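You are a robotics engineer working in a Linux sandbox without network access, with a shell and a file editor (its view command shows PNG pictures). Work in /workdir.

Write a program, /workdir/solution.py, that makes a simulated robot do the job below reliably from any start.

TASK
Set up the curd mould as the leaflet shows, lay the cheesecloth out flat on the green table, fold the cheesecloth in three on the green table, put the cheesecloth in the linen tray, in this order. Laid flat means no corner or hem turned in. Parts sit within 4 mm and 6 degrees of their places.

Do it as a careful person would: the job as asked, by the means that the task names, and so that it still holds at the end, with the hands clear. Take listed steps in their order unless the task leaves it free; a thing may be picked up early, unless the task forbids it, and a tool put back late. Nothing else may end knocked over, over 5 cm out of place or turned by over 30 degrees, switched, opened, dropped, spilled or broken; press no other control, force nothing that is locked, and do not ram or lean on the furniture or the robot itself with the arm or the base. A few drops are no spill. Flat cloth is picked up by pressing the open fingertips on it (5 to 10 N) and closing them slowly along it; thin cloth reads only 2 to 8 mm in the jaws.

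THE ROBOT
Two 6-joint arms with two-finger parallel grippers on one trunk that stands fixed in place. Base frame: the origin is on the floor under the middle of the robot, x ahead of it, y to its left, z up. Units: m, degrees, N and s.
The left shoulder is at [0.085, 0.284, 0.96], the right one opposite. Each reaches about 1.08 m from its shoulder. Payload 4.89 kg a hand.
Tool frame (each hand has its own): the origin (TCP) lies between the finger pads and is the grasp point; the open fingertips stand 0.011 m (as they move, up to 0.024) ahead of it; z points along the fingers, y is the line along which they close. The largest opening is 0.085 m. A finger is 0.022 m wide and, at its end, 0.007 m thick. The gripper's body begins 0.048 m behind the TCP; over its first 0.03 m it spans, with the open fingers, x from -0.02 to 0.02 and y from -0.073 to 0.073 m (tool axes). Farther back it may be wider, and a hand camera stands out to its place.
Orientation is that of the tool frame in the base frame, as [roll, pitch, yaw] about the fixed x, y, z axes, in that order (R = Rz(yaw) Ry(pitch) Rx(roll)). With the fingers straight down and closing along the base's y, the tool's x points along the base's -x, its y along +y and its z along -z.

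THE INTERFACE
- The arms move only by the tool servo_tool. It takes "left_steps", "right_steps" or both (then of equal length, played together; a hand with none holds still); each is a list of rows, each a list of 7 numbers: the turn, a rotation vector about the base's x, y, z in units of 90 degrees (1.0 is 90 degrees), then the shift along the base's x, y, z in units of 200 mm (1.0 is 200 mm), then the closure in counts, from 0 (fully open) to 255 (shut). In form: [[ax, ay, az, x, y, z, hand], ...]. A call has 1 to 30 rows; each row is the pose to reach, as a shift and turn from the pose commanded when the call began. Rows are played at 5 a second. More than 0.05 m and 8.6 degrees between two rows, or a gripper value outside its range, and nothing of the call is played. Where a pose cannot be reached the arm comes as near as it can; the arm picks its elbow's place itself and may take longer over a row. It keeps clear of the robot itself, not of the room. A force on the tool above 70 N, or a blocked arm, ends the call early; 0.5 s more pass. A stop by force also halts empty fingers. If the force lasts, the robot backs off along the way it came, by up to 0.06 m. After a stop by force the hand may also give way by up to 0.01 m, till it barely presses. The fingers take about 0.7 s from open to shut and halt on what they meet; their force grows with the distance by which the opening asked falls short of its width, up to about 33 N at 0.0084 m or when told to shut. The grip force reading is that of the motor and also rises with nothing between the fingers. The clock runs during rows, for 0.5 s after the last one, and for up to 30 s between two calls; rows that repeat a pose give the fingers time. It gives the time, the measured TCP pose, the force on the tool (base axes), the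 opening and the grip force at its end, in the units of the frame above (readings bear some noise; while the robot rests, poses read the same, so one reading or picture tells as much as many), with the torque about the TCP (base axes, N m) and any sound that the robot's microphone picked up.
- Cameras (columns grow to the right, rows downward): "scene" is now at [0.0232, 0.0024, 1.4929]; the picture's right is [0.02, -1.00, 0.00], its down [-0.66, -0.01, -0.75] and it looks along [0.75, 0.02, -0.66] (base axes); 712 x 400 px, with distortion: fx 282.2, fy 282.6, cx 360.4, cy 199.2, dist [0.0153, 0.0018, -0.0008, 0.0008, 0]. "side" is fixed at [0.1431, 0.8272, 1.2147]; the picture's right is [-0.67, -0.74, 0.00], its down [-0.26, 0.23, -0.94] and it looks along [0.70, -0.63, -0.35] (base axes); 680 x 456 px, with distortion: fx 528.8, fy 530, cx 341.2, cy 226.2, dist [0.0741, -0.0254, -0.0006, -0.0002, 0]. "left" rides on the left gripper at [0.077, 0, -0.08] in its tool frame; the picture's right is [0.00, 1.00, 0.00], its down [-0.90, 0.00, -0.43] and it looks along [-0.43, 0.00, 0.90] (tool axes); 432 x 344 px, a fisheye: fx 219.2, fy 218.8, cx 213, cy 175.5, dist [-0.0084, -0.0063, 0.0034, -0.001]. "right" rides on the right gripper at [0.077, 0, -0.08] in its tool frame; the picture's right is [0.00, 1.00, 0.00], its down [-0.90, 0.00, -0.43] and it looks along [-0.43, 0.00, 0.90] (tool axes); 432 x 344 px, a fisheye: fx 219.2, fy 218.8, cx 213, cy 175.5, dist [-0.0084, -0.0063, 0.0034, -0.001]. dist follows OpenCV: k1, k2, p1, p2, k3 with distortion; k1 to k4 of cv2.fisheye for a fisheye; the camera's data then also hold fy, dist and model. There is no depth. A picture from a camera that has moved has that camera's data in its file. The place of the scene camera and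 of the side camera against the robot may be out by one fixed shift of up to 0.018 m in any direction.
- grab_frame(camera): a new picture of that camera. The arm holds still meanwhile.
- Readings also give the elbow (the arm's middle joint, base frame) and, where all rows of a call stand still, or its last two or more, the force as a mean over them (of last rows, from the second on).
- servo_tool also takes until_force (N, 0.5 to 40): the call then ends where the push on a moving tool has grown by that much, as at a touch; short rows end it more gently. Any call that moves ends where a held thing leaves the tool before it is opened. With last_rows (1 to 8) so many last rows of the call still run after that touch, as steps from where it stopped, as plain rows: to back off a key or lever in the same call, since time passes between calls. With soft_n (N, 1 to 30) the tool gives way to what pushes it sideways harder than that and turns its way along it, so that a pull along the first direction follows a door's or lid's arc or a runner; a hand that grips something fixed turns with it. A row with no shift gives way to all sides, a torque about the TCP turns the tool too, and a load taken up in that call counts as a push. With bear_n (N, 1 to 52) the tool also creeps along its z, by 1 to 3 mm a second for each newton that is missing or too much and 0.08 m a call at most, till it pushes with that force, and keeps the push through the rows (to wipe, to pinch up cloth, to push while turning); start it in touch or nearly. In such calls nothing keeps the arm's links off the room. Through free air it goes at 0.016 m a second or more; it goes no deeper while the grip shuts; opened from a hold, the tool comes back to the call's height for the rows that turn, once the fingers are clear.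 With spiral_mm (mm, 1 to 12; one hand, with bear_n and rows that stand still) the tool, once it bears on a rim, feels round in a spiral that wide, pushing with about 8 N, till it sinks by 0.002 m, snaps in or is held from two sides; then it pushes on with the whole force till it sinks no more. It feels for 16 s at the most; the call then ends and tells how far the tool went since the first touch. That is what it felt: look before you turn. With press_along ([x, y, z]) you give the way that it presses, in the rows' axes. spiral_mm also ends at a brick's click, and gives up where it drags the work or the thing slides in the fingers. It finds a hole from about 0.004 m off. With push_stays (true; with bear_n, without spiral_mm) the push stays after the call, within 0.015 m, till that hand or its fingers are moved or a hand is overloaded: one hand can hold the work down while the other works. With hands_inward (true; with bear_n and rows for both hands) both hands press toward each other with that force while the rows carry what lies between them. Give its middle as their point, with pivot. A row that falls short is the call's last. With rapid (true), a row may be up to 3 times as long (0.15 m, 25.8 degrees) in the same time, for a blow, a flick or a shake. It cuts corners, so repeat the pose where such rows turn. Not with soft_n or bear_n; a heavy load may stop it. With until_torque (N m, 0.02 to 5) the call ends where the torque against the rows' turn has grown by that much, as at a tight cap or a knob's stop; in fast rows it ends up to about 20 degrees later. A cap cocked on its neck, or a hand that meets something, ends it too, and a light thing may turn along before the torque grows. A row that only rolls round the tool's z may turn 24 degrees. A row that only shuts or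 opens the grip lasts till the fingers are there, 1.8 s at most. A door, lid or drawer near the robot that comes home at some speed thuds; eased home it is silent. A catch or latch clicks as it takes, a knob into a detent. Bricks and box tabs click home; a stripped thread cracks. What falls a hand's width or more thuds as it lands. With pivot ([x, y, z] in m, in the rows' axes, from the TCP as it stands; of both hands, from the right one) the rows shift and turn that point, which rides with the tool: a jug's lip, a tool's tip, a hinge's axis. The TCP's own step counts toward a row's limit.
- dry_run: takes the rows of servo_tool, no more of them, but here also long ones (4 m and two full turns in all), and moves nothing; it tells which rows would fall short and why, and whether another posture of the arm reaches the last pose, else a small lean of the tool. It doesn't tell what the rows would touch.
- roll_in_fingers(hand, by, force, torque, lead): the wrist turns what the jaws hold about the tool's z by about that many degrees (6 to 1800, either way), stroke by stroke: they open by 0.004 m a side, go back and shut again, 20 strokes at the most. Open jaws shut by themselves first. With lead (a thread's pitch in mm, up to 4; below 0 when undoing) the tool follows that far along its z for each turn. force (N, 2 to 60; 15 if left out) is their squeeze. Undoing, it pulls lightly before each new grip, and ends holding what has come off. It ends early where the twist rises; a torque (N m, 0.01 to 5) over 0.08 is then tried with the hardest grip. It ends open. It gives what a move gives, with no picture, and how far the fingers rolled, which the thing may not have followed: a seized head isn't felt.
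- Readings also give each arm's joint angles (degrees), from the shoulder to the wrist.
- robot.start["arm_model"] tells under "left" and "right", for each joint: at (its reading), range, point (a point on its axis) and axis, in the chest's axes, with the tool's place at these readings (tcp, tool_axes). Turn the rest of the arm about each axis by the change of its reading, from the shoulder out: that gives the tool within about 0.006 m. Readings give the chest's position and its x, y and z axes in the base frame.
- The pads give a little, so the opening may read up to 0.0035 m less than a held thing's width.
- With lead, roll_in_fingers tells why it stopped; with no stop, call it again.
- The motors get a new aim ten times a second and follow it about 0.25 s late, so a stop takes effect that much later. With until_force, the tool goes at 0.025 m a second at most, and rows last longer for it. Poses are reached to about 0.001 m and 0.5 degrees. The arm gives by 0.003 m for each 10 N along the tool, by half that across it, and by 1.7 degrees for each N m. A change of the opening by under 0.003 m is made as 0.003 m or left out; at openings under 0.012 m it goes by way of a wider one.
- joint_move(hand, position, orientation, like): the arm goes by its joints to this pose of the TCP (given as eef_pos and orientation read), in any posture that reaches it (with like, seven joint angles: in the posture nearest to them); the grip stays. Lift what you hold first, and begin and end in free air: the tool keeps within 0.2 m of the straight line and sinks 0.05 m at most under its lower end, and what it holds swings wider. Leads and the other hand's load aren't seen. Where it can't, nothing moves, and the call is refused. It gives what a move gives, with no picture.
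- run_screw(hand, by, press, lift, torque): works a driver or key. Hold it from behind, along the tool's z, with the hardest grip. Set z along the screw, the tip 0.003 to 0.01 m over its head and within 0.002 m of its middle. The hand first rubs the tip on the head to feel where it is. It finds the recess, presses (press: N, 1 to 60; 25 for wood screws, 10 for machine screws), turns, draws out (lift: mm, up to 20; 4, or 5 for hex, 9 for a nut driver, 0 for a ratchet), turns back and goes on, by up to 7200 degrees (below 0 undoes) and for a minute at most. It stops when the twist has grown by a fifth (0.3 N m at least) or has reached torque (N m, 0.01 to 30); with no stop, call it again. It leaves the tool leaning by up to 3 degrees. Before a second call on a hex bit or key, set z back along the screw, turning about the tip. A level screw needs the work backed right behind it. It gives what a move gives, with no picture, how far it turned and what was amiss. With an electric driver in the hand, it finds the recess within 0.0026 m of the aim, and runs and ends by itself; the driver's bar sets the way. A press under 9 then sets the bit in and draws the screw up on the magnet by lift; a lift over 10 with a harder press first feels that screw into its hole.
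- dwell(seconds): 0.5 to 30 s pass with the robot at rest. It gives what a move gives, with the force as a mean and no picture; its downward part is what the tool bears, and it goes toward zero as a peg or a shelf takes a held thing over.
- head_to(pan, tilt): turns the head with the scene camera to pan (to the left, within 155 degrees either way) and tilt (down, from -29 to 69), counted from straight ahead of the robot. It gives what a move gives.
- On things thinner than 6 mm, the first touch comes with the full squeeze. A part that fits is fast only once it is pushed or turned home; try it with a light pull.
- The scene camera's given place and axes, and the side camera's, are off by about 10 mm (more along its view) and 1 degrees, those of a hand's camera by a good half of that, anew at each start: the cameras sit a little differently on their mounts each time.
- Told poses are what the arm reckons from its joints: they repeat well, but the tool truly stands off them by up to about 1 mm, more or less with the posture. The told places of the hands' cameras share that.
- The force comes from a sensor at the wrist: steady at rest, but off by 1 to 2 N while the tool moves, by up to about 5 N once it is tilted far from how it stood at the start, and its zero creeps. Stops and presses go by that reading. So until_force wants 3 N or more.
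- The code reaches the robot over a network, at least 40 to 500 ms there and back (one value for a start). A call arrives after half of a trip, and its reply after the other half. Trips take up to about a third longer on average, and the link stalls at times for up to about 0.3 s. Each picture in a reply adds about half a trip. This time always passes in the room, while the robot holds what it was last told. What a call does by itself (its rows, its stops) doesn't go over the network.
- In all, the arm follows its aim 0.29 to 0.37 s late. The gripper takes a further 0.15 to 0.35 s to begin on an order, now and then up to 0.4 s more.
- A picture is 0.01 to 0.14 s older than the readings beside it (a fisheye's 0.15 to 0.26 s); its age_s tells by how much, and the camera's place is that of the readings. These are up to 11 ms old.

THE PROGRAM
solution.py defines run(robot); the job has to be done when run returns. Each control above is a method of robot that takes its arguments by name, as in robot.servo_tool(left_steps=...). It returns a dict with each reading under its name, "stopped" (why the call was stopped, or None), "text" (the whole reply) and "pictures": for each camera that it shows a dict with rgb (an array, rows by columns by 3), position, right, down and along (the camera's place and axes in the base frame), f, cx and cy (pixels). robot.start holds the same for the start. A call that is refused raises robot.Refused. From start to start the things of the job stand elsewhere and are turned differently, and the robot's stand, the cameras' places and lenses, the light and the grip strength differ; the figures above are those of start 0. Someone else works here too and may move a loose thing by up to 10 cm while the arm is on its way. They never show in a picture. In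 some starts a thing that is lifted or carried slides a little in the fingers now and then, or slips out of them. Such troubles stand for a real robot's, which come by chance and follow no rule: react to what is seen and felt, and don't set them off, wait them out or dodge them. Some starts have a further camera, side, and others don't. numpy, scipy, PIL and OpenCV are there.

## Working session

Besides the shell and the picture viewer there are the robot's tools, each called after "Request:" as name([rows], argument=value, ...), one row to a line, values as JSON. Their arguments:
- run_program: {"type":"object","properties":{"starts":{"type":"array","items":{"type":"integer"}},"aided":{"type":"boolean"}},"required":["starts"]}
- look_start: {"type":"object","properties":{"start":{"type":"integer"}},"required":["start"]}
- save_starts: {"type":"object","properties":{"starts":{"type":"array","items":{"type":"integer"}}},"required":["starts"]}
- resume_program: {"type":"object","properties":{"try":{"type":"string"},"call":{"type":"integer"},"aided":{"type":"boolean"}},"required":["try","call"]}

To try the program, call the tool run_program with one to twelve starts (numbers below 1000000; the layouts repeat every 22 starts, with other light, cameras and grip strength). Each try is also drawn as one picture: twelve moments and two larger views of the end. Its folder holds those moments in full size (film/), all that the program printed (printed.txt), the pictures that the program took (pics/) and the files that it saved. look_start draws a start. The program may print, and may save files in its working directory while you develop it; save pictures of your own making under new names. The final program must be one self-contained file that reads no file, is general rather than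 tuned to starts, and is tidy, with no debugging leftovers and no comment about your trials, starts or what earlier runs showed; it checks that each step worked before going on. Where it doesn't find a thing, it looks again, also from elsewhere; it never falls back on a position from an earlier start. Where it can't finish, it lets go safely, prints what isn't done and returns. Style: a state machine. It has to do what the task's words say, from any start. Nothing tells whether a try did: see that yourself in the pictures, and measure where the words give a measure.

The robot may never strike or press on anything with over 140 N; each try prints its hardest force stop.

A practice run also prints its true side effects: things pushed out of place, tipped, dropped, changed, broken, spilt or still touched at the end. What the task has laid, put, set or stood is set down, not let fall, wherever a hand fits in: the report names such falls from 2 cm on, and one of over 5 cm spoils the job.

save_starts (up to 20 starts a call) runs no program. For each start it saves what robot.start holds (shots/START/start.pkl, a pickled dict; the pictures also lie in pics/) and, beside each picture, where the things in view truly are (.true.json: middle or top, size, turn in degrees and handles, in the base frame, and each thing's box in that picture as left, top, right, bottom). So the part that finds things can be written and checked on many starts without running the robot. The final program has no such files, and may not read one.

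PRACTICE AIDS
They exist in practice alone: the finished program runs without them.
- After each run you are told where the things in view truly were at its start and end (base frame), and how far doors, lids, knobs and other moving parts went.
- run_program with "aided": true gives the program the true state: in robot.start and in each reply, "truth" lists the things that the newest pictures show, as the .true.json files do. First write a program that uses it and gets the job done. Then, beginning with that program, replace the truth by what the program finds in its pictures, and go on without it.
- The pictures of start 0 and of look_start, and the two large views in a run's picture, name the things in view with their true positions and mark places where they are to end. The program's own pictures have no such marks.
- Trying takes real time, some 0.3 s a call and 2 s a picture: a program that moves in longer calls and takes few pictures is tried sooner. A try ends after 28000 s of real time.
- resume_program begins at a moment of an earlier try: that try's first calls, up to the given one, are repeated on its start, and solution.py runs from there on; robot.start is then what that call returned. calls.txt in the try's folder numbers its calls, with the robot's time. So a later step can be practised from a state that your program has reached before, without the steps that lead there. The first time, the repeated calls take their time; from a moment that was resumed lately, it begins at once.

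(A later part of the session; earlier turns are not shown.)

```bash
cd /workdir; cat dev/src/c1_arms* dev/src/d1_cloth*
```

```text
# ---------------------------------------------------------------- arms

HANDS = ('left', 'right')
SIDE = {'left': 1, 'right': -1}
OTHER = {'left': 'right', 'right': 'left'}
TIP = 0.0237                             # the shut fingertips stand this far ahead of the TCP
OPEN, SHUT = 0.085, -0.01
FINGERS_DOWN = Rot.from_euler('xyz', [180, 0, 180], degrees=True)
PRESS, STROKE = (dict(bear_n=force, press_along=[0, 0, -1]) for force in (7, 4))


class Blocked(Exception):
    """An arm didn't get where it was sent."""


class Slipped(Blocked):
    """A hand lost what it held."""


class Pose:
    """A hand's pose: where its shut fingertips are, its yaw (0: closing along y, camera toward the robot),
    the level direction in which the fingers lean (its length in degrees), and the opening."""

    def __init__(self, tip, yaw=0.0, lean=(0.0, 0.0), opening=OPEN):
        self.tip, self.yaw, self.lean, self.opening = np.array(tip, float), yaw, np.array(lean, float), opening
        self.turn = (Rot.from_rotvec([self.lean[1], -self.lean[0], 0], degrees=True)
                     * Rot.from_euler('z', yaw, degrees=True) * FINGERS_DOWN)
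        self.along = self.turn.apply([0, 0, 1])
        self.tcp = self.tip - TIP * self.along

    @staticmethod
    def of(tcp, turn, opening, near_yaw):
        along = turn.apply([0, 0, 1])
        lean = unit(along[:2]) * np.degrees(np.arccos(min(-along[2], 1.0)))
        yaw = np.degrees((Pose(tcp, 0, lean).turn.inv() * turn).as_rotvec()[2])
        return Pose(tcp + TIP * along, near_yaw + wrap(-yaw - near_yaw), lean, opening)

    def but(self, **changes):
        return Pose(**{**dict(tip=self.tip, yaw=self.yaw, lean=self.lean, opening=self.opening), **changes})

    def shifted(self, xy=(0, 0), z=0.0):
        return self.but(tip=self.tip + [*xy, z])

    def at_height(self, z):
        return self.but(tip=[*self.tip[:2], z])

    def toward(self, other, share):
        return Pose(*(a + (b - a) * share for a, b in ((self.tip, other.tip), (self.yaw, other.yaw),
                                                       (self.lean, other.lean), (self.opening, other.opening))))

    def balls(self):
        """The hand as balls: their middles and radii. The first four are the fingers."""
        half = max(self.opening, 0) / 2
        balls = np.array([[0, half + 0.003, 0.012, 0.011], [0, -half - 0.003, 0.012, 0.011],
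                          [0, half + 0.013, -0.02, 0.015], [0, -half - 0.013, -0.02, 0.015],
                          [0, 0.053, -0.063, 0.022], [0, -0.053, -0.063, 0.022], [0.08, 0, -0.095, 0.028],
                          [0, 0, -0.1, 0.045], [0, 0, -0.16, 0.05], [0, 0, -0.22, 0.055]])
        return self.tcp + self.turn.apply(balls[:, :3]), balls[:, 3]


def shoulder(hand):
    """Where the arm's first two axes cross."""
    return np.array([0.06, 0.42 * SIDE[hand], 0.96])


def wrist_joints(hand, pose):
    """Where the three wrist joints are, from the hand inward, and the bearing of the plane in which the arm bends."""
    last = pose.tcp - 0.242 * pose.along
    out = last - shoulder(hand)
    plane = bearing(out) + SIDE[hand] * np.degrees(np.arcsin(min(0.134 / size(out[:2]), 1.0)))
    across = np.r_[heading(plane + 90), 0]
    middle = last - 0.1 * unit(np.cross(pose.along, across))
    return last, middle, middle - across * (out @ across), plane


def within_reach(hand, pose, stretch=0.8):
    """Whether the elbow stays bent and the last joint off its stops."""
    _, _, first, plane = wrist_joints(hand, pose)
    return size(first - shoulder(hand)) < stretch and abs(pose.yaw - plane) < 160


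def reaching(hand, pose, level=False, stretch=0.8):
    """The pose with the least lean that the arm reaches, or None. With level, the fingertips stay equally high."""
    outward = unit((pose.tip - shoulder(hand))[:2])
    way = heading(pose.yaw) * np.sign(heading(pose.yaw) @ outward) if level else outward
    for lean in range(0, 27 if level else 66, 2):
        leaned = pose.but(lean=pose.lean + way * lean)
        if within_reach(hand, leaned, stretch):
            return leaned
    return None


def arm_balls(hand, pose):
    """The hand, the wrist and the forearm as balls."""
    last, middle, first, plane = wrist_joints(hand, pose)
    back = shoulder(hand) - first
    upward = np.cross(np.r_[heading(plane + 90), 0], unit(back))
    elbow = first + 0.48 * back + upward * np.sqrt(max(0.408 ** 2 - (size(back) / 2) ** 2, 0))
    chain = [last, last - 0.03 * pose.along, (last + middle) / 2, middle, middle + 0.3 * (middle - last),
             *np.linspace(middle, first, 3)[1:], *np.linspace(first, elbow, 8)[1:]]
    middles, radii = pose.balls()
    return np.r_[middles, chain], np.r_[radii, np.full(len(chain), 0.055)]


def gap_between(poses):
    """The least gap between the two arms."""
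    (a, radius_a), (b, radius_b) = (arm_balls(hand, poses[hand]) for hand in HANDS)
    return (size(a[:, None] - b) - radius_a[:, None] - radius_b).min()


def gap_along(legs):
    """The least gap between the two arms on their way through these poses."""
    return min(gap_between({hand: a[hand].toward(b[hand], share) for hand in HANDS})
               for a, b in zip(legs, legs[1:]) for share in (0.2, 0.4, 0.6, 0.8, 1))


def kept_apart(poses, level=False):
    """The poses, with the hands leaning away from each other as far as the arms need and reach; or None."""
    leaned = dict(poses)
    for _ in range(13):
        if gap_between(leaned) > 0.014:
            return leaned
        for hand, pose in leaned.items():
            way = unit((poses[OTHER[hand]].tip - pose.tip)[:2])
            way = heading(pose.yaw) * np.sign(heading(pose.yaw) @ way) if level else way
            if within_reach(hand, further := pose.but(lean=pose.lean + 2 * way)):
                leaned[hand] = further
    return None


class Solid:
    """An upright block with rounded corners that the hands keep off."""

    def __init__(self, xy, top, half=(0.0, 0.0), yaw=0.0, radius=0.0):
        self.xy, self.top, self.half, self.yaw, self.radius = np.array(xy), top, np.array(half), yaw, radius

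    def beside(self, xy):
        """How far places lie outside its footprint."""
        local = np.abs((np.asarray(xy) - self.xy) @ heading(np.array([self.yaw, self.yaw + 90])).T) - self.half
        return size(np.maximum(local, 0)) + np.minimum(local.max(axis=-1), 0) - self.radius

    def distance(self, points):
        beyond = np.stack([self.beside(points[:, :2]), points[:, 2] - self.top], -1)
        return size(np.maximum(beyond, 0)) + np.minimum(beyond.max(axis=-1), 0)


def room_for(pose, solids, level):
    """The least gap between the hand and the solids, or between its body and the table."""
    middles, radii = pose.balls()
    return min([(solid.distance(middles) - radii).min() for solid in solids] + [(middles[:, 2] - radii)[4:].min() - level])


class Arms:
    """Moves the hands through poses and keeps the newest readings."""

    def __init__(self, robot):
        self.robot, self.reading = robot, robot.start
        self.tints = {hand: [] for hand in HANDS}
        self.yaws = {hand: 0.0 for hand in HANDS}
        self.openings = {hand: SHUT if self.width(hand) < 0.013 else self.width(hand) for hand in HANDS}

    def width(self, hand):
        return self.reading[hand + '_width']

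    def holds(self, hand):
        return self.openings[hand] < 0 and self.width(hand) > 0.001

    def force(self, hand):
        return np.array(self.reading[hand + '_wrist_force'])

    def pose(self, hand):
        turn = Rot.from_euler('xyz', self.reading[hand + '_orientation'], degrees=True)
        return Pose.of(np.array(self.reading[hand + '_eef_pos']), turn, self.openings[hand], self.yaws[hand])

    def picture(self, hand):
        picture = self.robot.grab_frame(camera=hand)['pictures'][hand]
        self.tints[hand].append(table_tint(picture['rgb']))
        return {**picture, 'rgb': balanced(picture['rgb'], np.median(self.tints[hand], axis=0)), 'shut': self.width(hand) < 0.04}

    def go(self, *legs, **options):
        """Play legs, each a dict of poses by hand, with 'step' (m a row) and 'rows' (at least) if wanted.
        A hand leans where it wouldn't reach otherwise.
        Returns whether a touch asked for by until_force ended it."""
        hands = [hand for hand in HANDS if any(hand in leg for leg in legs)]
        path = [{hand: self.pose(hand) for hand in hands}]
        for leg in legs:
            aims = {hand: leg.get(hand, path[-1][hand]) for hand in hands}
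            ends = {hand: (path[-1][hand], reaching(hand, aim, stretch=0.808) or aim) for hand, aim in aims.items()}
            rows = max(leg.get('rows', 1), *(int(np.ceil(max(
                max(size(b.tip - a.tip), size(b.tcp - a.tcp)) / leg.get('step', 0.044),
                np.hypot(b.yaw - a.yaw, size(b.lean - a.lean)) / 7.5))) for a, b in ends.values()))
            path += [{hand: a.toward(b, (i + 1) / rows) for hand, (a, b) in ends.items()} for i in range(rows)]
        for first in range(1, len(path), 30):
            holding = [hand for hand in hands if self.holds(hand)]
            stopped, missed = self.play(path[first:first + 30], options)
            if 'left the tool' in stopped:
                if any(self.width(hand) <= 0.001 for hand in holding):
                    raise Slipped(stopped)
                row = re.search(r'row (\d+)', stopped)
                return self.go(*path[min(first + (int(row[1]) if row else 29), len(path) - 1):], **options)
            if stopped and 'until_force' in options:
                return True
            if stopped or missed > 0.015:
                raise Blocked(stopped or 'out of reach')
        return False

    def play(self, path, options):
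        """Play rows of poses. Returns why they were stopped, if they were, and how far the hands fell short."""
        steps = {}
        for hand in path[0]:
            now = self.pose(hand)
            steps[hand + '_steps'] = [
                [*map(float, (row[hand].turn * now.turn.inv()).as_rotvec(degrees=True) / 90),
                 *map(float, (row[hand].tcp - now.tcp) / 0.2),
                 float(np.interp(row[hand].opening, [SHUT, 0.005, 0.036, 0.0675, OPEN], [255, 217, 148, 54, 0]))]
                for row in path]
        self.reading = self.robot.servo_tool(**steps, **options)
        stopped, missed = self.reading['stopped'] or '', 0.0
        for hand, aim in path[-1].items():
            cut_short = stopped and abs(aim.opening - self.openings[hand]) > 0.005
            self.yaws[hand], self.openings[hand] = aim.yaw, self.width(hand) if cut_short else aim.opening
            off = self.pose(hand).tip - aim.tip
            missed = max(missed, size(off[:2] if 'bear_n' in options else off))
        return stopped, missed

    def stay(self, hands, rows, **options):
        return self.go({**{hand: self.pose(hand) for hand in hands}, 'rows': rows}, **options)

# ---------------------------------------------------------------- the cloth in a picture

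CLOTH = 0.316                            # the cheesecloth's side
MARGIN = (0.031, 0.049)                  # the first blue line runs this far inside a hem


class Vertex:
    """A point that juts out of the cloth's outline, with how much it looks like one of the cloth's own corners."""

    def __init__(self, xy, arms, likeness, height=0.0):
        self.xy, self.arms, self.likeness, self.height = xy, arms, likeness, height
        self.inward = unit(arms[0] + arms[1])
        self.angle = np.degrees(np.arccos(np.clip(arms[0] @ arms[1], -1, 1)))


class Sight:
    """The cloth as one view shows it, drawn on a chart at the table's level."""

    def __init__(self, view, chart, hidden):
        self.view, self.chart = view, chart
        colours, self.seen = view.sample(chart.points)
        colours = cv2.GaussianBlur(colours, (0, 0), 0.8)
        red, green, blue = np.moveaxis(colours, -1, 0)
        hue = not_table(colours)
        self.bare = self.seen & ((np.abs(hue) < 0.13) | (hue > 0.56)) & (blue / green < GREEN[2] + 0.1)
        pale = self.seen & ~hidden & ((blue - GREEN[2] * green) / (green + 15) > 0.085) & (red < 1.2 * green)
        pale = ndimage.binary_opening(ndimage.binary_closing(pale, iterations=2), iterations=2)
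        labels, count = ndimage.label(pale)
        areas = np.bincount(labels.ravel(), minlength=2)[1:] * chart.step ** 2
        self.mask = ndimage.binary_fill_holes(labels == 1 + np.argmax(areas)) if count else pale
        self.area = self.mask.sum() * chart.step ** 2
        self.blueness = (blue - red) / (blue + red)
        self.outline = np.zeros((0, 2))
        self.vertices = []
        if self.area > 0.002:
            self.blueness -= np.percentile(self.blueness[self.mask], 35)
            self.outline = self.trace()
            self.vertices = self.find_vertices()

    def trace(self):
        """The outline, a point every millimetre."""
        contours = cv2.findContours(self.mask.astype(np.uint8), cv2.RETR_EXTERNAL, cv2.CHAIN_APPROX_NONE)[0]
        points = ndimage.gaussian_filter1d(self.chart.place(max(contours, key=len)[:, 0]), 1.2, axis=0, mode='wrap')
        length = np.r_[0, np.cumsum(size(np.diff(points, axis=0)))]
        return np.stack([np.interp(np.arange(0, length[-1], 0.001), length, points[:, k]) for k in (0, 1)], -1)

    def find_vertices(self):
        points = self.outline
        back, ahead = np.roll(points, 16, axis=0) - points, np.roll(points, -16, axis=0) - points
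        sharpness = np.sum(unit(back) * unit(ahead), axis=1)
        sharpness[self.chart.read(self.mask, points + 0.006 * unit(unit(back) + unit(ahead))) < 0.5] = -1
        peaks = (sharpness == ndimage.maximum_filter1d(sharpness, 25, mode='wrap')) & (sharpness > -0.8)
        return [self.vertex(index) for index in np.flatnonzero(peaks) if self.shows(points[index])]

    def shows(self, xy):
        return self.chart.read(self.seen, xy + 0.015 * heading(np.arange(0, 360, 45))).min() > 0.5

    def raised(self, xy, heights):
        """Where what shows at xy on the chart truly is, if it stands so high over the table."""
        return xy + np.outer(heights, self.view.place[:2] - xy) / (self.view.place[2] - self.chart.z)

    def vertex(self, index):
        tip, arms, middles, bends = self.outline[index], [], [], []
        for way in (-1, 1):
            side = self.outline.take(index + way * np.arange(5, 27), axis=0, mode='wrap')
            arm = np.linalg.svd(side - side.mean(axis=0))[2][0]
            arms.append(arm * np.sign(arm @ (side.mean(axis=0) - tip)))
            middles.append(side.mean(axis=0))
            bends.append(np.std(side @ left_of(arm)))
        vertex = Vertex(tip, arms, 0.0)
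        if 60 < vertex.angle < 120:
            reach = np.linalg.solve(np.transpose([arms[0], -arms[1]]), middles[1] - middles[0])
            meet = middles[0] + reach[0] * arms[0]
            shape = (np.exp(-((vertex.angle - 90) / 20) ** 2) * np.exp(-(max(bends) / 0.0014) ** 2)
                     * np.exp(-(max(size(meet - tip) - 0.0035, 0) / 0.003) ** 2))
            lines = [self.line_inside(meet, a, b) for a, b in (arms, arms[::-1])]
            vertex = Vertex(meet if size(meet - tip) < 0.007 else tip, arms,
                            shape * self.plain(meet, arms) * (0.15 + 0.3 * sum(lines) + 0.25 * min(lines)))
        return vertex

    def line_inside(self, tip, hem, across):
        """How clearly (0 to 1) a blue line runs beside a hem at the cloth's margin."""
        depths = np.arange(0.022, 0.058, 0.001)
        places = tip + depths[:, None, None] * across + np.arange(0.005, 0.026, 0.002)[None, :, None] * hem
        profile = np.mean((self.chart.read(self.blueness, places) * self.chart.read(self.mask, places)), axis=1)
        ridge = profile[7:-7] - np.maximum(profile[:-14], profile[14:])
        return float(np.clip(ridge[(depths[7:-7] > MARGIN[0]) & (depths[7:-7] < MARGIN[1])].max() / 0.05, 0, 1))

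    def plain(self, tip, arms):
        """How free of blue (0 to 1) the square between a corner and its first lines is."""
        steps = np.arange(0.004, 0.027, 0.002)
        places = tip + steps[:, None, None] * arms[0] + steps[None, :, None] * arms[1]
        return float(np.clip(1.5 - np.percentile(self.chart.read(self.blueness, places), 93) / 0.04, 0, 1))


class Cloth:
    """The cloth as several views show it together: its footprint, and its vertices with their heights."""

    def __init__(self, sights):
        self.sights, self.chart = sights, sights[0].chart
        shown, denied = (np.any(layers, axis=0) for layers in
                         zip(*((sight.mask, sight.bare & ~sight.mask) for sight in sights)))
        self.mask = shown & ~denied
        self.area = self.mask.sum() * self.chart.step ** 2
        self.share = self.area / CLOTH ** 2
        self.found = self.area > 0.002
        if self.found:
            self.points = self.chart.xy[self.mask]
            self.middle = self.points.mean(axis=0)
            self.box = cv2.boxPoints(cv2.minAreaRect(self.points.astype(np.float32))).astype(float)
            self.sides = size(self.box - np.roll(self.box, 1, axis=0))[:2]
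            self.vertices = self.merge_vertices()

    def merge_vertices(self):
        heights = np.arange(0, 0.05, 0.002)
        left = sorted(((vertex, sight, sight.raised(vertex.xy, heights)) for sight in self.sights
                       for vertex in sight.vertices), key=lambda entry: (-round(entry[0].likeness, 1), entry[0].angle))
        merged = []
        while left:
            vertex, sight, ray = left.pop(0)
            misses = np.array([np.min([size(entry[2] - ray) for entry in left if entry[1] is other]
                                      + [np.full(len(heights), 0.008)], axis=0) for other in self.sights])
            k = np.argmin(misses.sum(axis=0) + 0.04 * heights)
            same = [(vertex, sight, ray)] + [entry for entry in left if size(entry[2][k] - ray[k]) < 0.008]
            left = [entry for entry in left if size(entry[2][k] - ray[k]) >= 0.008]
            best = sorted([entry[0].likeness for entry in same] + [0.0])[-2:]
            if all(size(ray[k] - other.xy) > 0.015 for other in merged):
                merged.append(Vertex(np.mean([entry[2][k] for entry in same], axis=0), vertex.arms, np.mean(best), heights[k]))
        return merged

    def corners(self):
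        """Its outermost points toward the corners of the box round it, in their order."""
        depths = self.points @ unit(unit(self.box - np.roll(self.box, 1, 0)) + unit(self.box - np.roll(self.box, -1, 0))).T
        tips = [self.points[depth > depth.max() - 0.003].mean(axis=0) for depth in depths.T]
        return [Vertex(tip, [unit(tips[i - 1] - tip), unit(tips[i - 3] - tip)],
                       max([vertex.likeness for vertex in self.vertices if size(vertex.xy - tip) < 0.012], default=0.0))
                for i, tip in enumerate(tips)]

    def hem(self, far):
        """The two corners of its near or far side, by the hand on whose side they lie."""
        corners = sorted(self.corners(), key=lambda corner: corner.xy[0], reverse=far)[:2]
        return dict(zip(HANDS, sorted(corners, key=lambda corner: -corner.xy[1])))

    def hems(self):
        """Its four sides, each as its corners by the hand that can bring them round to the front or the back."""
        corners = self.corners()
        for ends in zip(corners, corners[1:] + corners[:1]):
            inward = unit(self.middle - (ends[0].xy + ends[1].xy) / 2)
            leftward = left_of(inward) * (1 if inward[0] > -0.4 else -1)
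            yield dict(zip(HANDS, sorted(ends, key=lambda corner: -corner.xy @ leftward)))

    def frame(self):
        """The middle of the box round it, the box's axis that points most ahead, and its length and width."""
        sides = sorted(self.box[1:3] - self.box[:2], key=lambda side: -abs(unit(side)[0]))
        return self.box.mean(axis=0), unit(sides[0]) * np.sign(sides[0][0]), *size(np.array(sides))

    def is_sheet(self, share):
        """Whether it is four-sided and shows at least this share of its square."""
        return self.share > share and self.area > 0.72 * self.sides.prod()

    def lies_flat(self, slack=0.0):
        """Whether it covers its whole square, and no corner falls short of its place by more than a slight curl."""
        reach = min(size(corner.xy - self.middle) for corner in self.corners())
        return self.share > 0.96 - slack and reach > 0.638 * CLOTH - slack

    def lies_folded(self, fill):
        """Whether it is a strip a third as wide as it is long, which fills this share of the box round it."""
        return (0.28 < self.sides.min() / CLOTH < 0.405 and abs(self.sides.max() - CLOTH) < 0.035
                and 0.27 < self.share < 0.39 and self.area > fill * self.sides.prod())
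```

```bash
cd /workdir; cat dev/src/e1_room* dev/src/f1_parts*
```

```text
# ---------------------------------------------------------------- the table and what stands on it

USUAL_LEVEL = 0.74                       # only to aim the first look; the table's height is then felt
LOOKOUTS = {'left': [(0.80, 0.30), (0.72, 0.42), (0.76, 0.10), (0.86, 0.40)],
            'right': [(0.80, -0.27), (0.74, -0.45), (0.74, -0.05), (0.84, -0.35)]}
TOPS = {'board': 0.026, 'mould': 0.058, 'follower': 0.045, 'tray': 0.03}
TRAY_INSIDE, TRAY_FLOOR = np.array([0.192, 0.097]), 0.006     # half its inner length and width; its floor's height
WATCHER = {'board': 'left', 'mould': 'left', 'follower': 'left', 'tray': 'right'}


class Missing(Exception):
    """Something can't be found or reached."""


class Room:
    """What is known of the table and the things on it, and the looks that find them."""

    def __init__(self, arms):
        self.arms = arms
        self.level = USUAL_LEVEL
        self.mounts = {hand: np.zeros(6) for hand in HANDS}
        self.things = {}
        self.leaflet = []
        self.edge = self.end = None      # x of the table's near edge, y of its left end

    def view(self, hand):
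        return View(self.arms.picture(hand), self.mounts[hand])

    def hover(self, hand, xy, height, yaw=0.0):
        """A pose with open fingers over a place, leaning as far as reach and the wall at the table's end ask."""
        lean = 0.0 if self.end is None else np.clip(200 * (xy[1] - self.end + 0.17), 0, 30)
        pose = reaching(hand, Pose([*xy, self.level + height], yaw, (0, lean)))
        if pose is None:
            raise Missing('a place is out of reach')
        return pose

    def rest(self, hand):
        return Pose([0.56, 0.4 * SIDE[hand], self.level + 0.28])

    def route(self, poses, height=0.14):
        """The legs to poses by way of free air: straight, or along x and y in turn where the arms would meet."""
        starts, ends = ({hand: pose.at_height(max(pose.tip[2], self.level + height)) for hand, pose in both.items()}
                        for both in ({hand: self.arms.pose(hand) for hand in poses}, poses))
        if len(poses) == 1:
            return [starts, ends, poses]
        bends = [{hand: pose.but(tip=np.where(kept, starts[hand].tip, pose.tip)) for hand, pose in ends.items()}
                 for kept in ([0, 0, 0], [0, 1, 0], [1, 0, 0])]
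        return max(([starts, bend, ends, poses] for bend in bends), key=lambda legs: min(gap_along(legs), 0.02))

    def travel(self, poses, height=0.14):
        self.arms.go(*self.route(poses, height))

    def feel_level(self):
        """Touch a bare spot of the table to learn its height."""
        self.travel({hand: self.hover(hand, LOOKOUTS[hand][0], 0.31) for hand in HANDS})
        chart = Chart(0.5, 0.9, -0.6, 0.1, self.level, 0.005)
        bare = ndimage.distance_transform_edt(np.pad(ndimage.binary_closing(
            colour_layers(self.view('right'), chart)[0], iterations=2), 1))[1:-1, 1:-1] * chart.step
        if bare.max() < 0.05:
            raise Missing('no bare spot on the table')
        above = self.hover('right', chart.xy[np.unravel_index(np.argmax(bare), bare.shape)], 0.07).but(opening=SHUT)
        self.travel({'right': above})
        if not self.arms.go({'right': above.shifted(z=-0.14), 'step': 0.005}, until_force=4):
            raise Missing('the table')
        self.arms.stay(['right'], 3, bear_n=4, press_along=[0, 0, -1])
        self.level = self.arms.pose('right').tip[2]
        self.arms.go({'right': above})

    def pictures_round(self, hand, xy, height, ahead):
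        """Pictures of a place from three sides."""
        pictures = []
        for yaw in (-85, 0, 85):
            self.travel({hand: self.hover(hand, xy + ahead * heading(yaw), height, yaw)}, height)
            pictures.append(self.arms.picture(hand))
        return pictures

    def calibrate(self, kind):
        """Find a thing from above, then learn the camera's place on the hand by looking at it from three sides."""
        hand = WATCHER[kind]
        height, ahead = (0.12, 0.025) if kind == 'board' else (0.24, 0.0)
        for lookout in LOOKOUTS[hand]:
            self.travel({hand: self.hover(hand, lookout, 0.31)})
            overview = self.arms.picture(hand)
            for guess in guesses(kind, View(overview), self.level, count=1):
                pictures = [overview, *self.pictures_round(hand, guess.xy, height, ahead)]
                thing, error = fit_outline(guess, pictures, np.zeros(6), calibrate=True)
                if thing.seen > 0.45:
                    self.things[kind], self.mounts[hand] = thing, error
                    return View(overview, error)
        raise Missing('the ' + kind)

    def measure_table(self, view):
        """The table's near edge and left end, and where the leaflet stands."""
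        chart = Chart(0.4, 1.15, view.place[1] - 0.45, view.place[1] + 0.6, self.level, 0.003)
        table, _, white, _ = colour_layers(view, chart)
        table = ndimage.binary_opening(table, iterations=2)
        self.edge = float(np.median(chart.xy[np.argmax(table, axis=0), 0, 0][table.any(axis=0)]))
        self.end = float(np.percentile(chart.xy[table][:, 1], 99.8))
        for mould in guesses('mould', view, self.level):
            white &= ~self.covered(view, chart, [mould], 0.012)
        labels = ndimage.label(ndimage.binary_opening(white, iterations=1))[0]
        for label in range(1, labels.max() + 1):
            points = chart.xy[labels == label]
            front = np.percentile(points[:, 0], 1)
            foot = points[points[:, 0] < front + 0.025, 1]
            if np.ptp(foot) > 0.12 and front > self.things['board'].xy[0] and foot.max() > self.things['board'].xy[1]:
                self.leaflet += [Solid([front + 0.1 + back, foot.min() + 0.25], self.level + top, (0.1, 0.25))
                                 for back, top in ((0.0, 0.09), (0.03, 0.18), (0.06, 0.27))]

    def covered(self, view, chart, things, margin):
        """The part of a chart that things hide from a view."""
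        hidden = np.zeros(chart.xy.shape[:2], np.uint8)
        for thing in things:
            flat = view.on_level(thing.placed(SHAPES[thing.kind]), chart.z)[:, :2]
            cv2.fillConvexPoly(hidden, cv2.convexHull(np.int32((flat - chart.origin)[:, ::-1] / chart.step)), 1)
        return ndimage.distance_transform_edt(1 - hidden) * chart.step < margin if things else hidden > 0

    def refit(self, thing, picture, play=STANDING):
        return fit_outline(thing, [picture], self.mounts[WATCHER[thing.kind]], play)[0]

    def find(self, kind):
        """Look for a thing on the table: where it was, then from the lookouts, and last from close above it."""
        hand = WATCHER[kind]
        height, ahead = (0.26, 0.0) if kind == 'tray' else (0.13, 0.035)
        lookouts = list(LOOKOUTS[hand])
        thing = self.things.pop(kind, None)
        for _ in range(8):
            if thing is None and not lookouts:
                break
            self.travel({hand: self.hover(hand, lookouts.pop(0), 0.31) if thing is None
                         else self.hover(hand, thing.xy + [ahead, 0], height)}, 0.13)
            was, thing = thing, spot(kind, self.arms.picture(hand), self.mounts[hand], self.level)
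            if was is not None and thing is not None and size(thing.xy - was.xy) < 0.03:
                self.things[kind] = thing
                return thing
        if kind in ('mould', 'follower'):
            return self.find_propped(kind)
        raise Missing('the ' + kind)

    def find_propped(self, kind):
        """Look from several sides for a part that lies on or against the board."""
        board, mount = self.things['board'], self.mounts['left']
        self.travel({'left': self.hover('left', board.xy + [0.03, 0], 0.24)})
        guess = guess_propped(kind, self.view('left'), board)
        pictures = [{**picture, 'propped': True} for picture in self.pictures_round('left', guess.xy, 0.15, 0.03)]
        outward = unit(guess.xy - board.xy)
        tips = [guess.moved(np.r_[shift * outward, rise, tilt * left_of(outward), 0])
                for shift, rise, tilt in ((0, 0, 0), (0, 0.01, 0), (-0.008, 0, 0.3), (0, 0.02, 0.6))]
        thing = max((fit_outline(tip, pictures, mount, FREE)[0] for tip in tips), key=lambda fit: fit.seen)
        if thing.seen < 0.45 or thing.tilt > 50:
            raise Missing('the ' + kind)
        self.things[kind] = thing
        return thing

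    def free_spot(self, kind):
        """The place on the table, left of the lane, with room for a part that is nearest to where it was."""
        places = Chart(self.edge + 0.07, self.edge + 0.33, self.lane()[1] + 0.05, self.end - 0.08, self.level, 0.01).xy.reshape(-1, 2)
        gaps = np.min([solid.beside(places) for solid in self.solids([kind])], axis=0)
        return np.r_[places[np.argmax(10 * np.minimum(gaps, 0.065) - size(places - self.things[kind].xy))], self.level]

    def solids(self, without=()):
        """What the hands have to keep off."""
        solids = list(self.leaflet)
        for kind, thing in self.things.items():
            if kind in without:
                continue
            top, half = thing.foot[2] + TOPS[kind], SHAPES[kind][:, :2].max(axis=0)
            if kind == 'follower':
                solids += [Solid(thing.xy, top, radius=0.013), Solid(thing.xy, thing.foot[2] + 0.013, radius=half[0])]
            elif kind == 'tray':
                solids += [Solid(thing.placed([*(side * way * (half + TRAY_INSIDE) / 2), 0])[:2], top,
                                 np.where(way, (half - TRAY_INSIDE) / 2, half), thing.yaw)
                           for way in np.eye(2) for side in (-1, 1)]
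            else:
                solids.append(Solid(thing.xy, top, radius=half[0]) if kind == 'mould' else Solid(thing.xy, top, half, thing.yaw))
        return solids

    def inside_tray(self, xy):
        """How far places lie within the tray's rim."""
        tray = self.things['tray']
        return -Solid(tray.xy, 0.0, TRAY_INSIDE, tray.yaw).beside(xy)

    def floor(self, xy):
        return self.level + TRAY_FLOOR * (self.inside_tray(xy) > 0)

    def on_free_table(self, cloth):
        """Whether the cloth stays behind the table's edge and off the things on it."""
        return (cloth.points[:, 0].min() > self.edge + 0.008 and self.inside_tray(cloth.middle) < 0
                and min(solid.beside(cloth.points).min() for solid in self.solids()) > 0)

    def allows(self, hand, pose, without=()):
        return pose is not None and within_reach(hand, pose) and room_for(pose, self.solids(without), self.level) > 0.004

    def toward(self, hand, start, aim):
        """The pose farthest along the way from start to aim that things leave room for."""
        way = [start.toward(aim, share) for share in np.linspace(0, 1, 21)[1:]]
        return [start, *itertools.takewhile(lambda pose: room_for(pose, self.solids(), self.level) > 0.002, way)][-1]

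    def lane(self):
        """The y of the right and left bounds of the free stretch of table between the tray and the board."""
        tray, board = (self.things[kind].placed(SHAPES[kind])[:, 1] for kind in ('tray', 'board'))
        return tray.max(), board.min()

    def sight(self, hand, chart):
        view = self.view(hand)
        hidden = self.covered(view, chart, [self.things[kind] for kind in ('mould',) if kind in self.things], 0.006)
        for solid in self.leaflet[:1]:
            hidden |= solid.beside(chart.xy) < 0.012
        hidden |= (chart.xy[..., 0] < self.edge - 0.002) | (chart.xy[..., 1] < self.things['tray'].xy[1] - 0.14)
        return Sight(view, chart, hidden)

    def look_from(self, stations, y, z):
        """The cloth as the hands see it from stations (a place for each hand, and a height), charted round y."""
        chart = Chart(self.edge - 0.03, self.edge + 0.55, y - 0.36, y + 0.36, z + 0.001, 0.00125)
        sights = []
        for places, height in stations:
            self.travel({hand: self.hover(hand, xy, height) for hand, xy in places.items()})
            sights += [self.sight(hand, chart) for hand in places]
        return Cloth(sights)

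    def look_along(self, y):
        """Look at the table with both hands, from its far and from its near part."""
        return self.look_from([({hand: [self.edge + ahead, y + 0.11 * SIDE[hand]] for hand in HANDS}, height)
                               for ahead, height in ((0.31, 0.17), (0.13, 0.17), (0.2, 0.29))], y, self.level)

    def look_in_tray(self):
        self.travel({'left': self.rest('left')})
        tray = self.things['tray']
        cloth = self.look_from([({'right': tray.xy + offset}, height) for offset, height in
                                (([0.1, 0.04], 0.18), ([-0.08, -0.04], 0.18), ([0, 0], 0.29))],
                               tray.xy[1], self.level + TRAY_FLOOR)
        if (again := self.refit(tray, cloth.sights[-1].view.picture)).seen > 0.6:
            self.things['tray'] = again
        return cloth

    def look_at_cloth(self):
        """Look for the cloth in the lane, then in the tray, then round the board."""
        cloth = self.look_along(np.mean(self.lane()))
        if not cloth.found or self.inside_tray(cloth.middle) > 0:
            cloth = self.look_in_tray()
        if not cloth.found:
            cloth = self.look_along(self.lane()[1])
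        if not cloth.found:
            raise Missing('the cheesecloth')
        return cloth

# ---------------------------------------------------------------- setting up the mould

class Fitter:
    """Takes a part of the curd mould with the left hand and sets it into the part below it."""

    SEATS = {'mould': ('board', 0.018), 'follower': ('mould', 0.0375)}     # the part below, the seat's height in it
    SLACK = {'mould': 0.0045, 'follower': 0.011}                           # how far above its seat it may stop
    WIDTHS = {'mould': (0.003, 0.012), 'follower': (0.017, 0.032)}         # what the jaws read when they hold it

    def __init__(self, room):
        self.room, self.arms = room, room.arms

    def holds(self, kind):
        low, high = self.WIDTHS[kind]
        return low < self.arms.width('left') < high

    def grips(self, thing):
        """Ways to take it, the best first: the mould by its wall, the follower by its knob."""
        for turn in (0, -30, 30, -60, 60, -90, 90, -120, 120, 180):
            if thing.kind == 'mould':
                out = heading(turn - 90)
                yield Pose(thing.placed([0, 0, 0.041]) + np.r_[0.041 * out, 0], wrap(turn, 180),
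                           np.degrees(-thing.up[:2]) - 7.5 * out, 0.034)
            elif abs(turn) <= 90:
                yield Pose(thing.placed([0, 0, 0.018]), turn, np.degrees(-thing.up[:2]), 0.055)

    def take(self, thing):
        """Grip it and lift it a little. Returns whether it is in the hand."""
        grip = next((grip for grip in self.grips(thing) if self.room.allows('left', grip, [thing.kind])), None)
        if grip is None:
            raise Missing('a way to grip the ' + thing.kind)
        above = grip.shifted(z=0.04)
        self.room.travel({'left': above.but(opening=OPEN)}, 0.13)
        again = self.room.refit(thing, {**self.arms.picture('left'), 'propped': thing.tilt > 2})
        if again.seen < 0.4 or size(again.xy - thing.xy) > 0.005:
            return False
        self.arms.go({'left': above, 'rows': 2})
        if not self.arms.go({'left': grip, 'step': 0.005}, until_force=5):
            self.arms.go({'left': grip.but(opening=SHUT), 'rows': 3}, {'rows': 2})
            if self.holds(thing.kind):
                self.in_hand = grip, thing
                self.arms.go({'left': grip.but(opening=SHUT).shifted(z=0.012), 'step': 0.006})
                if self.holds(thing.kind):
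                    return True
        self.release(grip.opening)
        return False

    def held(self):
        """Where the part in the hand is now."""
        (then, thing), now = self.in_hand, self.arms.pose('left')
        turn = now.turn * then.turn.inv()
        return Thing(thing.kind, now.tcp + turn.apply(thing.foot - then.tcp), turn * thing.turn)

    def pose_for(self, foot):
        """The hand's pose that holds the part upright with its foot there."""
        thing, now = self.held(), self.arms.pose('left')
        turn = Rot.from_rotvec(np.cross(thing.up, [0, 0, 1]))
        return Pose.of(foot + turn.apply(now.tcp - thing.foot), turn * now.turn, SHUT, now.yaw)

    def carry(self, base):
        """Bring the part low over what lies on the way, till it hangs just over its base."""
        thing = self.held()
        solids = self.room.solids([thing.kind])[len(self.room.leaflet):]
        way = np.linspace(thing.xy, base.xy, max(2, int(size(base.xy - thing.xy) / 0.01)))
        heights = np.max([np.where(solid.beside(way) < 0.06, solid.top, self.room.level) for solid in solids], axis=0)
        heights = ndimage.maximum_filter1d(heights, 3) + 0.011
        legs = [{'left': self.pose_for(np.r_[way[i], z]), 'step': 0.025}
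                for i in range(len(way) - 1) if i == 0 or heights[i] != heights[i + 1]
                for z in (heights[i], heights[i + 1])]
        self.arms.go(*legs, {'left': self.pose_for(np.r_[base.xy, heights[-1]]), 'step': 0.025})

    def set_into(self, kind):
        """With the part in the hand: line it up over its base by sight, lower it till it stands, and let go."""
        base_kind, seat = self.SEATS[kind]
        for _ in range(5 if kind == 'mould' else 2):
            base = self.room.things[base_kind]
            self.carry(base)
            if not self.holds(kind):
                break
            picture = self.arms.picture('left')
            if kind == 'mould' and (thing := self.room.refit(self.held(), picture, LOOSE)).seen > 0.65:
                self.in_hand = self.arms.pose('left'), thing
            again = self.room.refit(base, picture)
            if again.seen < 0.2 or size(again.xy - base.xy) > 0.005:
                break
            if size(self.held().xy - base.xy) > 0.004:
                continue
            over = self.pose_for(np.r_[base.xy, base.foot[2] + TOPS[base_kind] + 0.005])
            self.arms.go({'left': over})
            self.arms.go({'left': self.pose_for(base.foot + [0, 0, seat - 0.008]), 'step': 0.003}, until_force=4)
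            if self.holds(kind) and self.held().foot[2] < base.foot[2] + seat + self.SLACK[kind]:
                self.room.things[kind] = self.held()
                self.release()
                return True
        self.put_down(kind)
        return False

    def put_down(self, kind):
        """Stand what the hand may still hold on a free spot of the table."""
        if self.holds(kind):
            spot = Thing(kind, self.room.free_spot(kind))
            self.carry(spot)
            self.arms.go({'left': self.pose_for(spot.foot - [0, 0, 0.015]), 'step': 0.004}, until_force=4)
            self.room.things[kind] = spot
        self.release()

    def release(self, opening=None):
        now = self.arms.pose('left')
        now = now.but(opening=opening or max(self.arms.width('left'), 0.008) + 0.022)
        self.arms.go({'left': now, 'rows': 3}, {'rows': 2}, {'left': now.shifted(z=0.06), 'step': 0.02})

    def look_at_seat(self):
        """Look at the board from above. Returns the picture, and the mould if it is on the board, else None."""
        board = self.room.things['board']
        for _ in range(3):
            self.room.travel({'left': self.room.hover('left', board.xy + [0.04, 0], 0.16)}, 0.13)
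            picture = self.arms.picture('left')
            again = self.room.refit(board, picture)
            if again.seen > 0.3 and size(again.xy - board.xy) < 0.005:
                break
            board = self.room.find('board')
        else:
            raise Missing('the board')
        mould = self.room.refit(Thing('mould', again.foot + [0, 0, self.SEATS['mould'][1]]), picture)
        self.room.things['board'] = again
        if mould.seen < 0.55:
            return picture, None
        self.room.things['mould'] = mould
        return picture, mould

    def covered(self, picture, mould):
        """Whether the follower lies within the mould: wood all round inside the rim, and the rim all white."""
        view = View(picture, self.room.mounts['left'])
        inside, rim = (not_table(view.sample(mould.placed(circle(*ring))[None])[0]) for ring in ((0.028, 0.05), (0.0445, 0.058)))
        return np.mean(inside > 0.55) > 0.9 and np.mean(rim < 0.55) > 0.9
```

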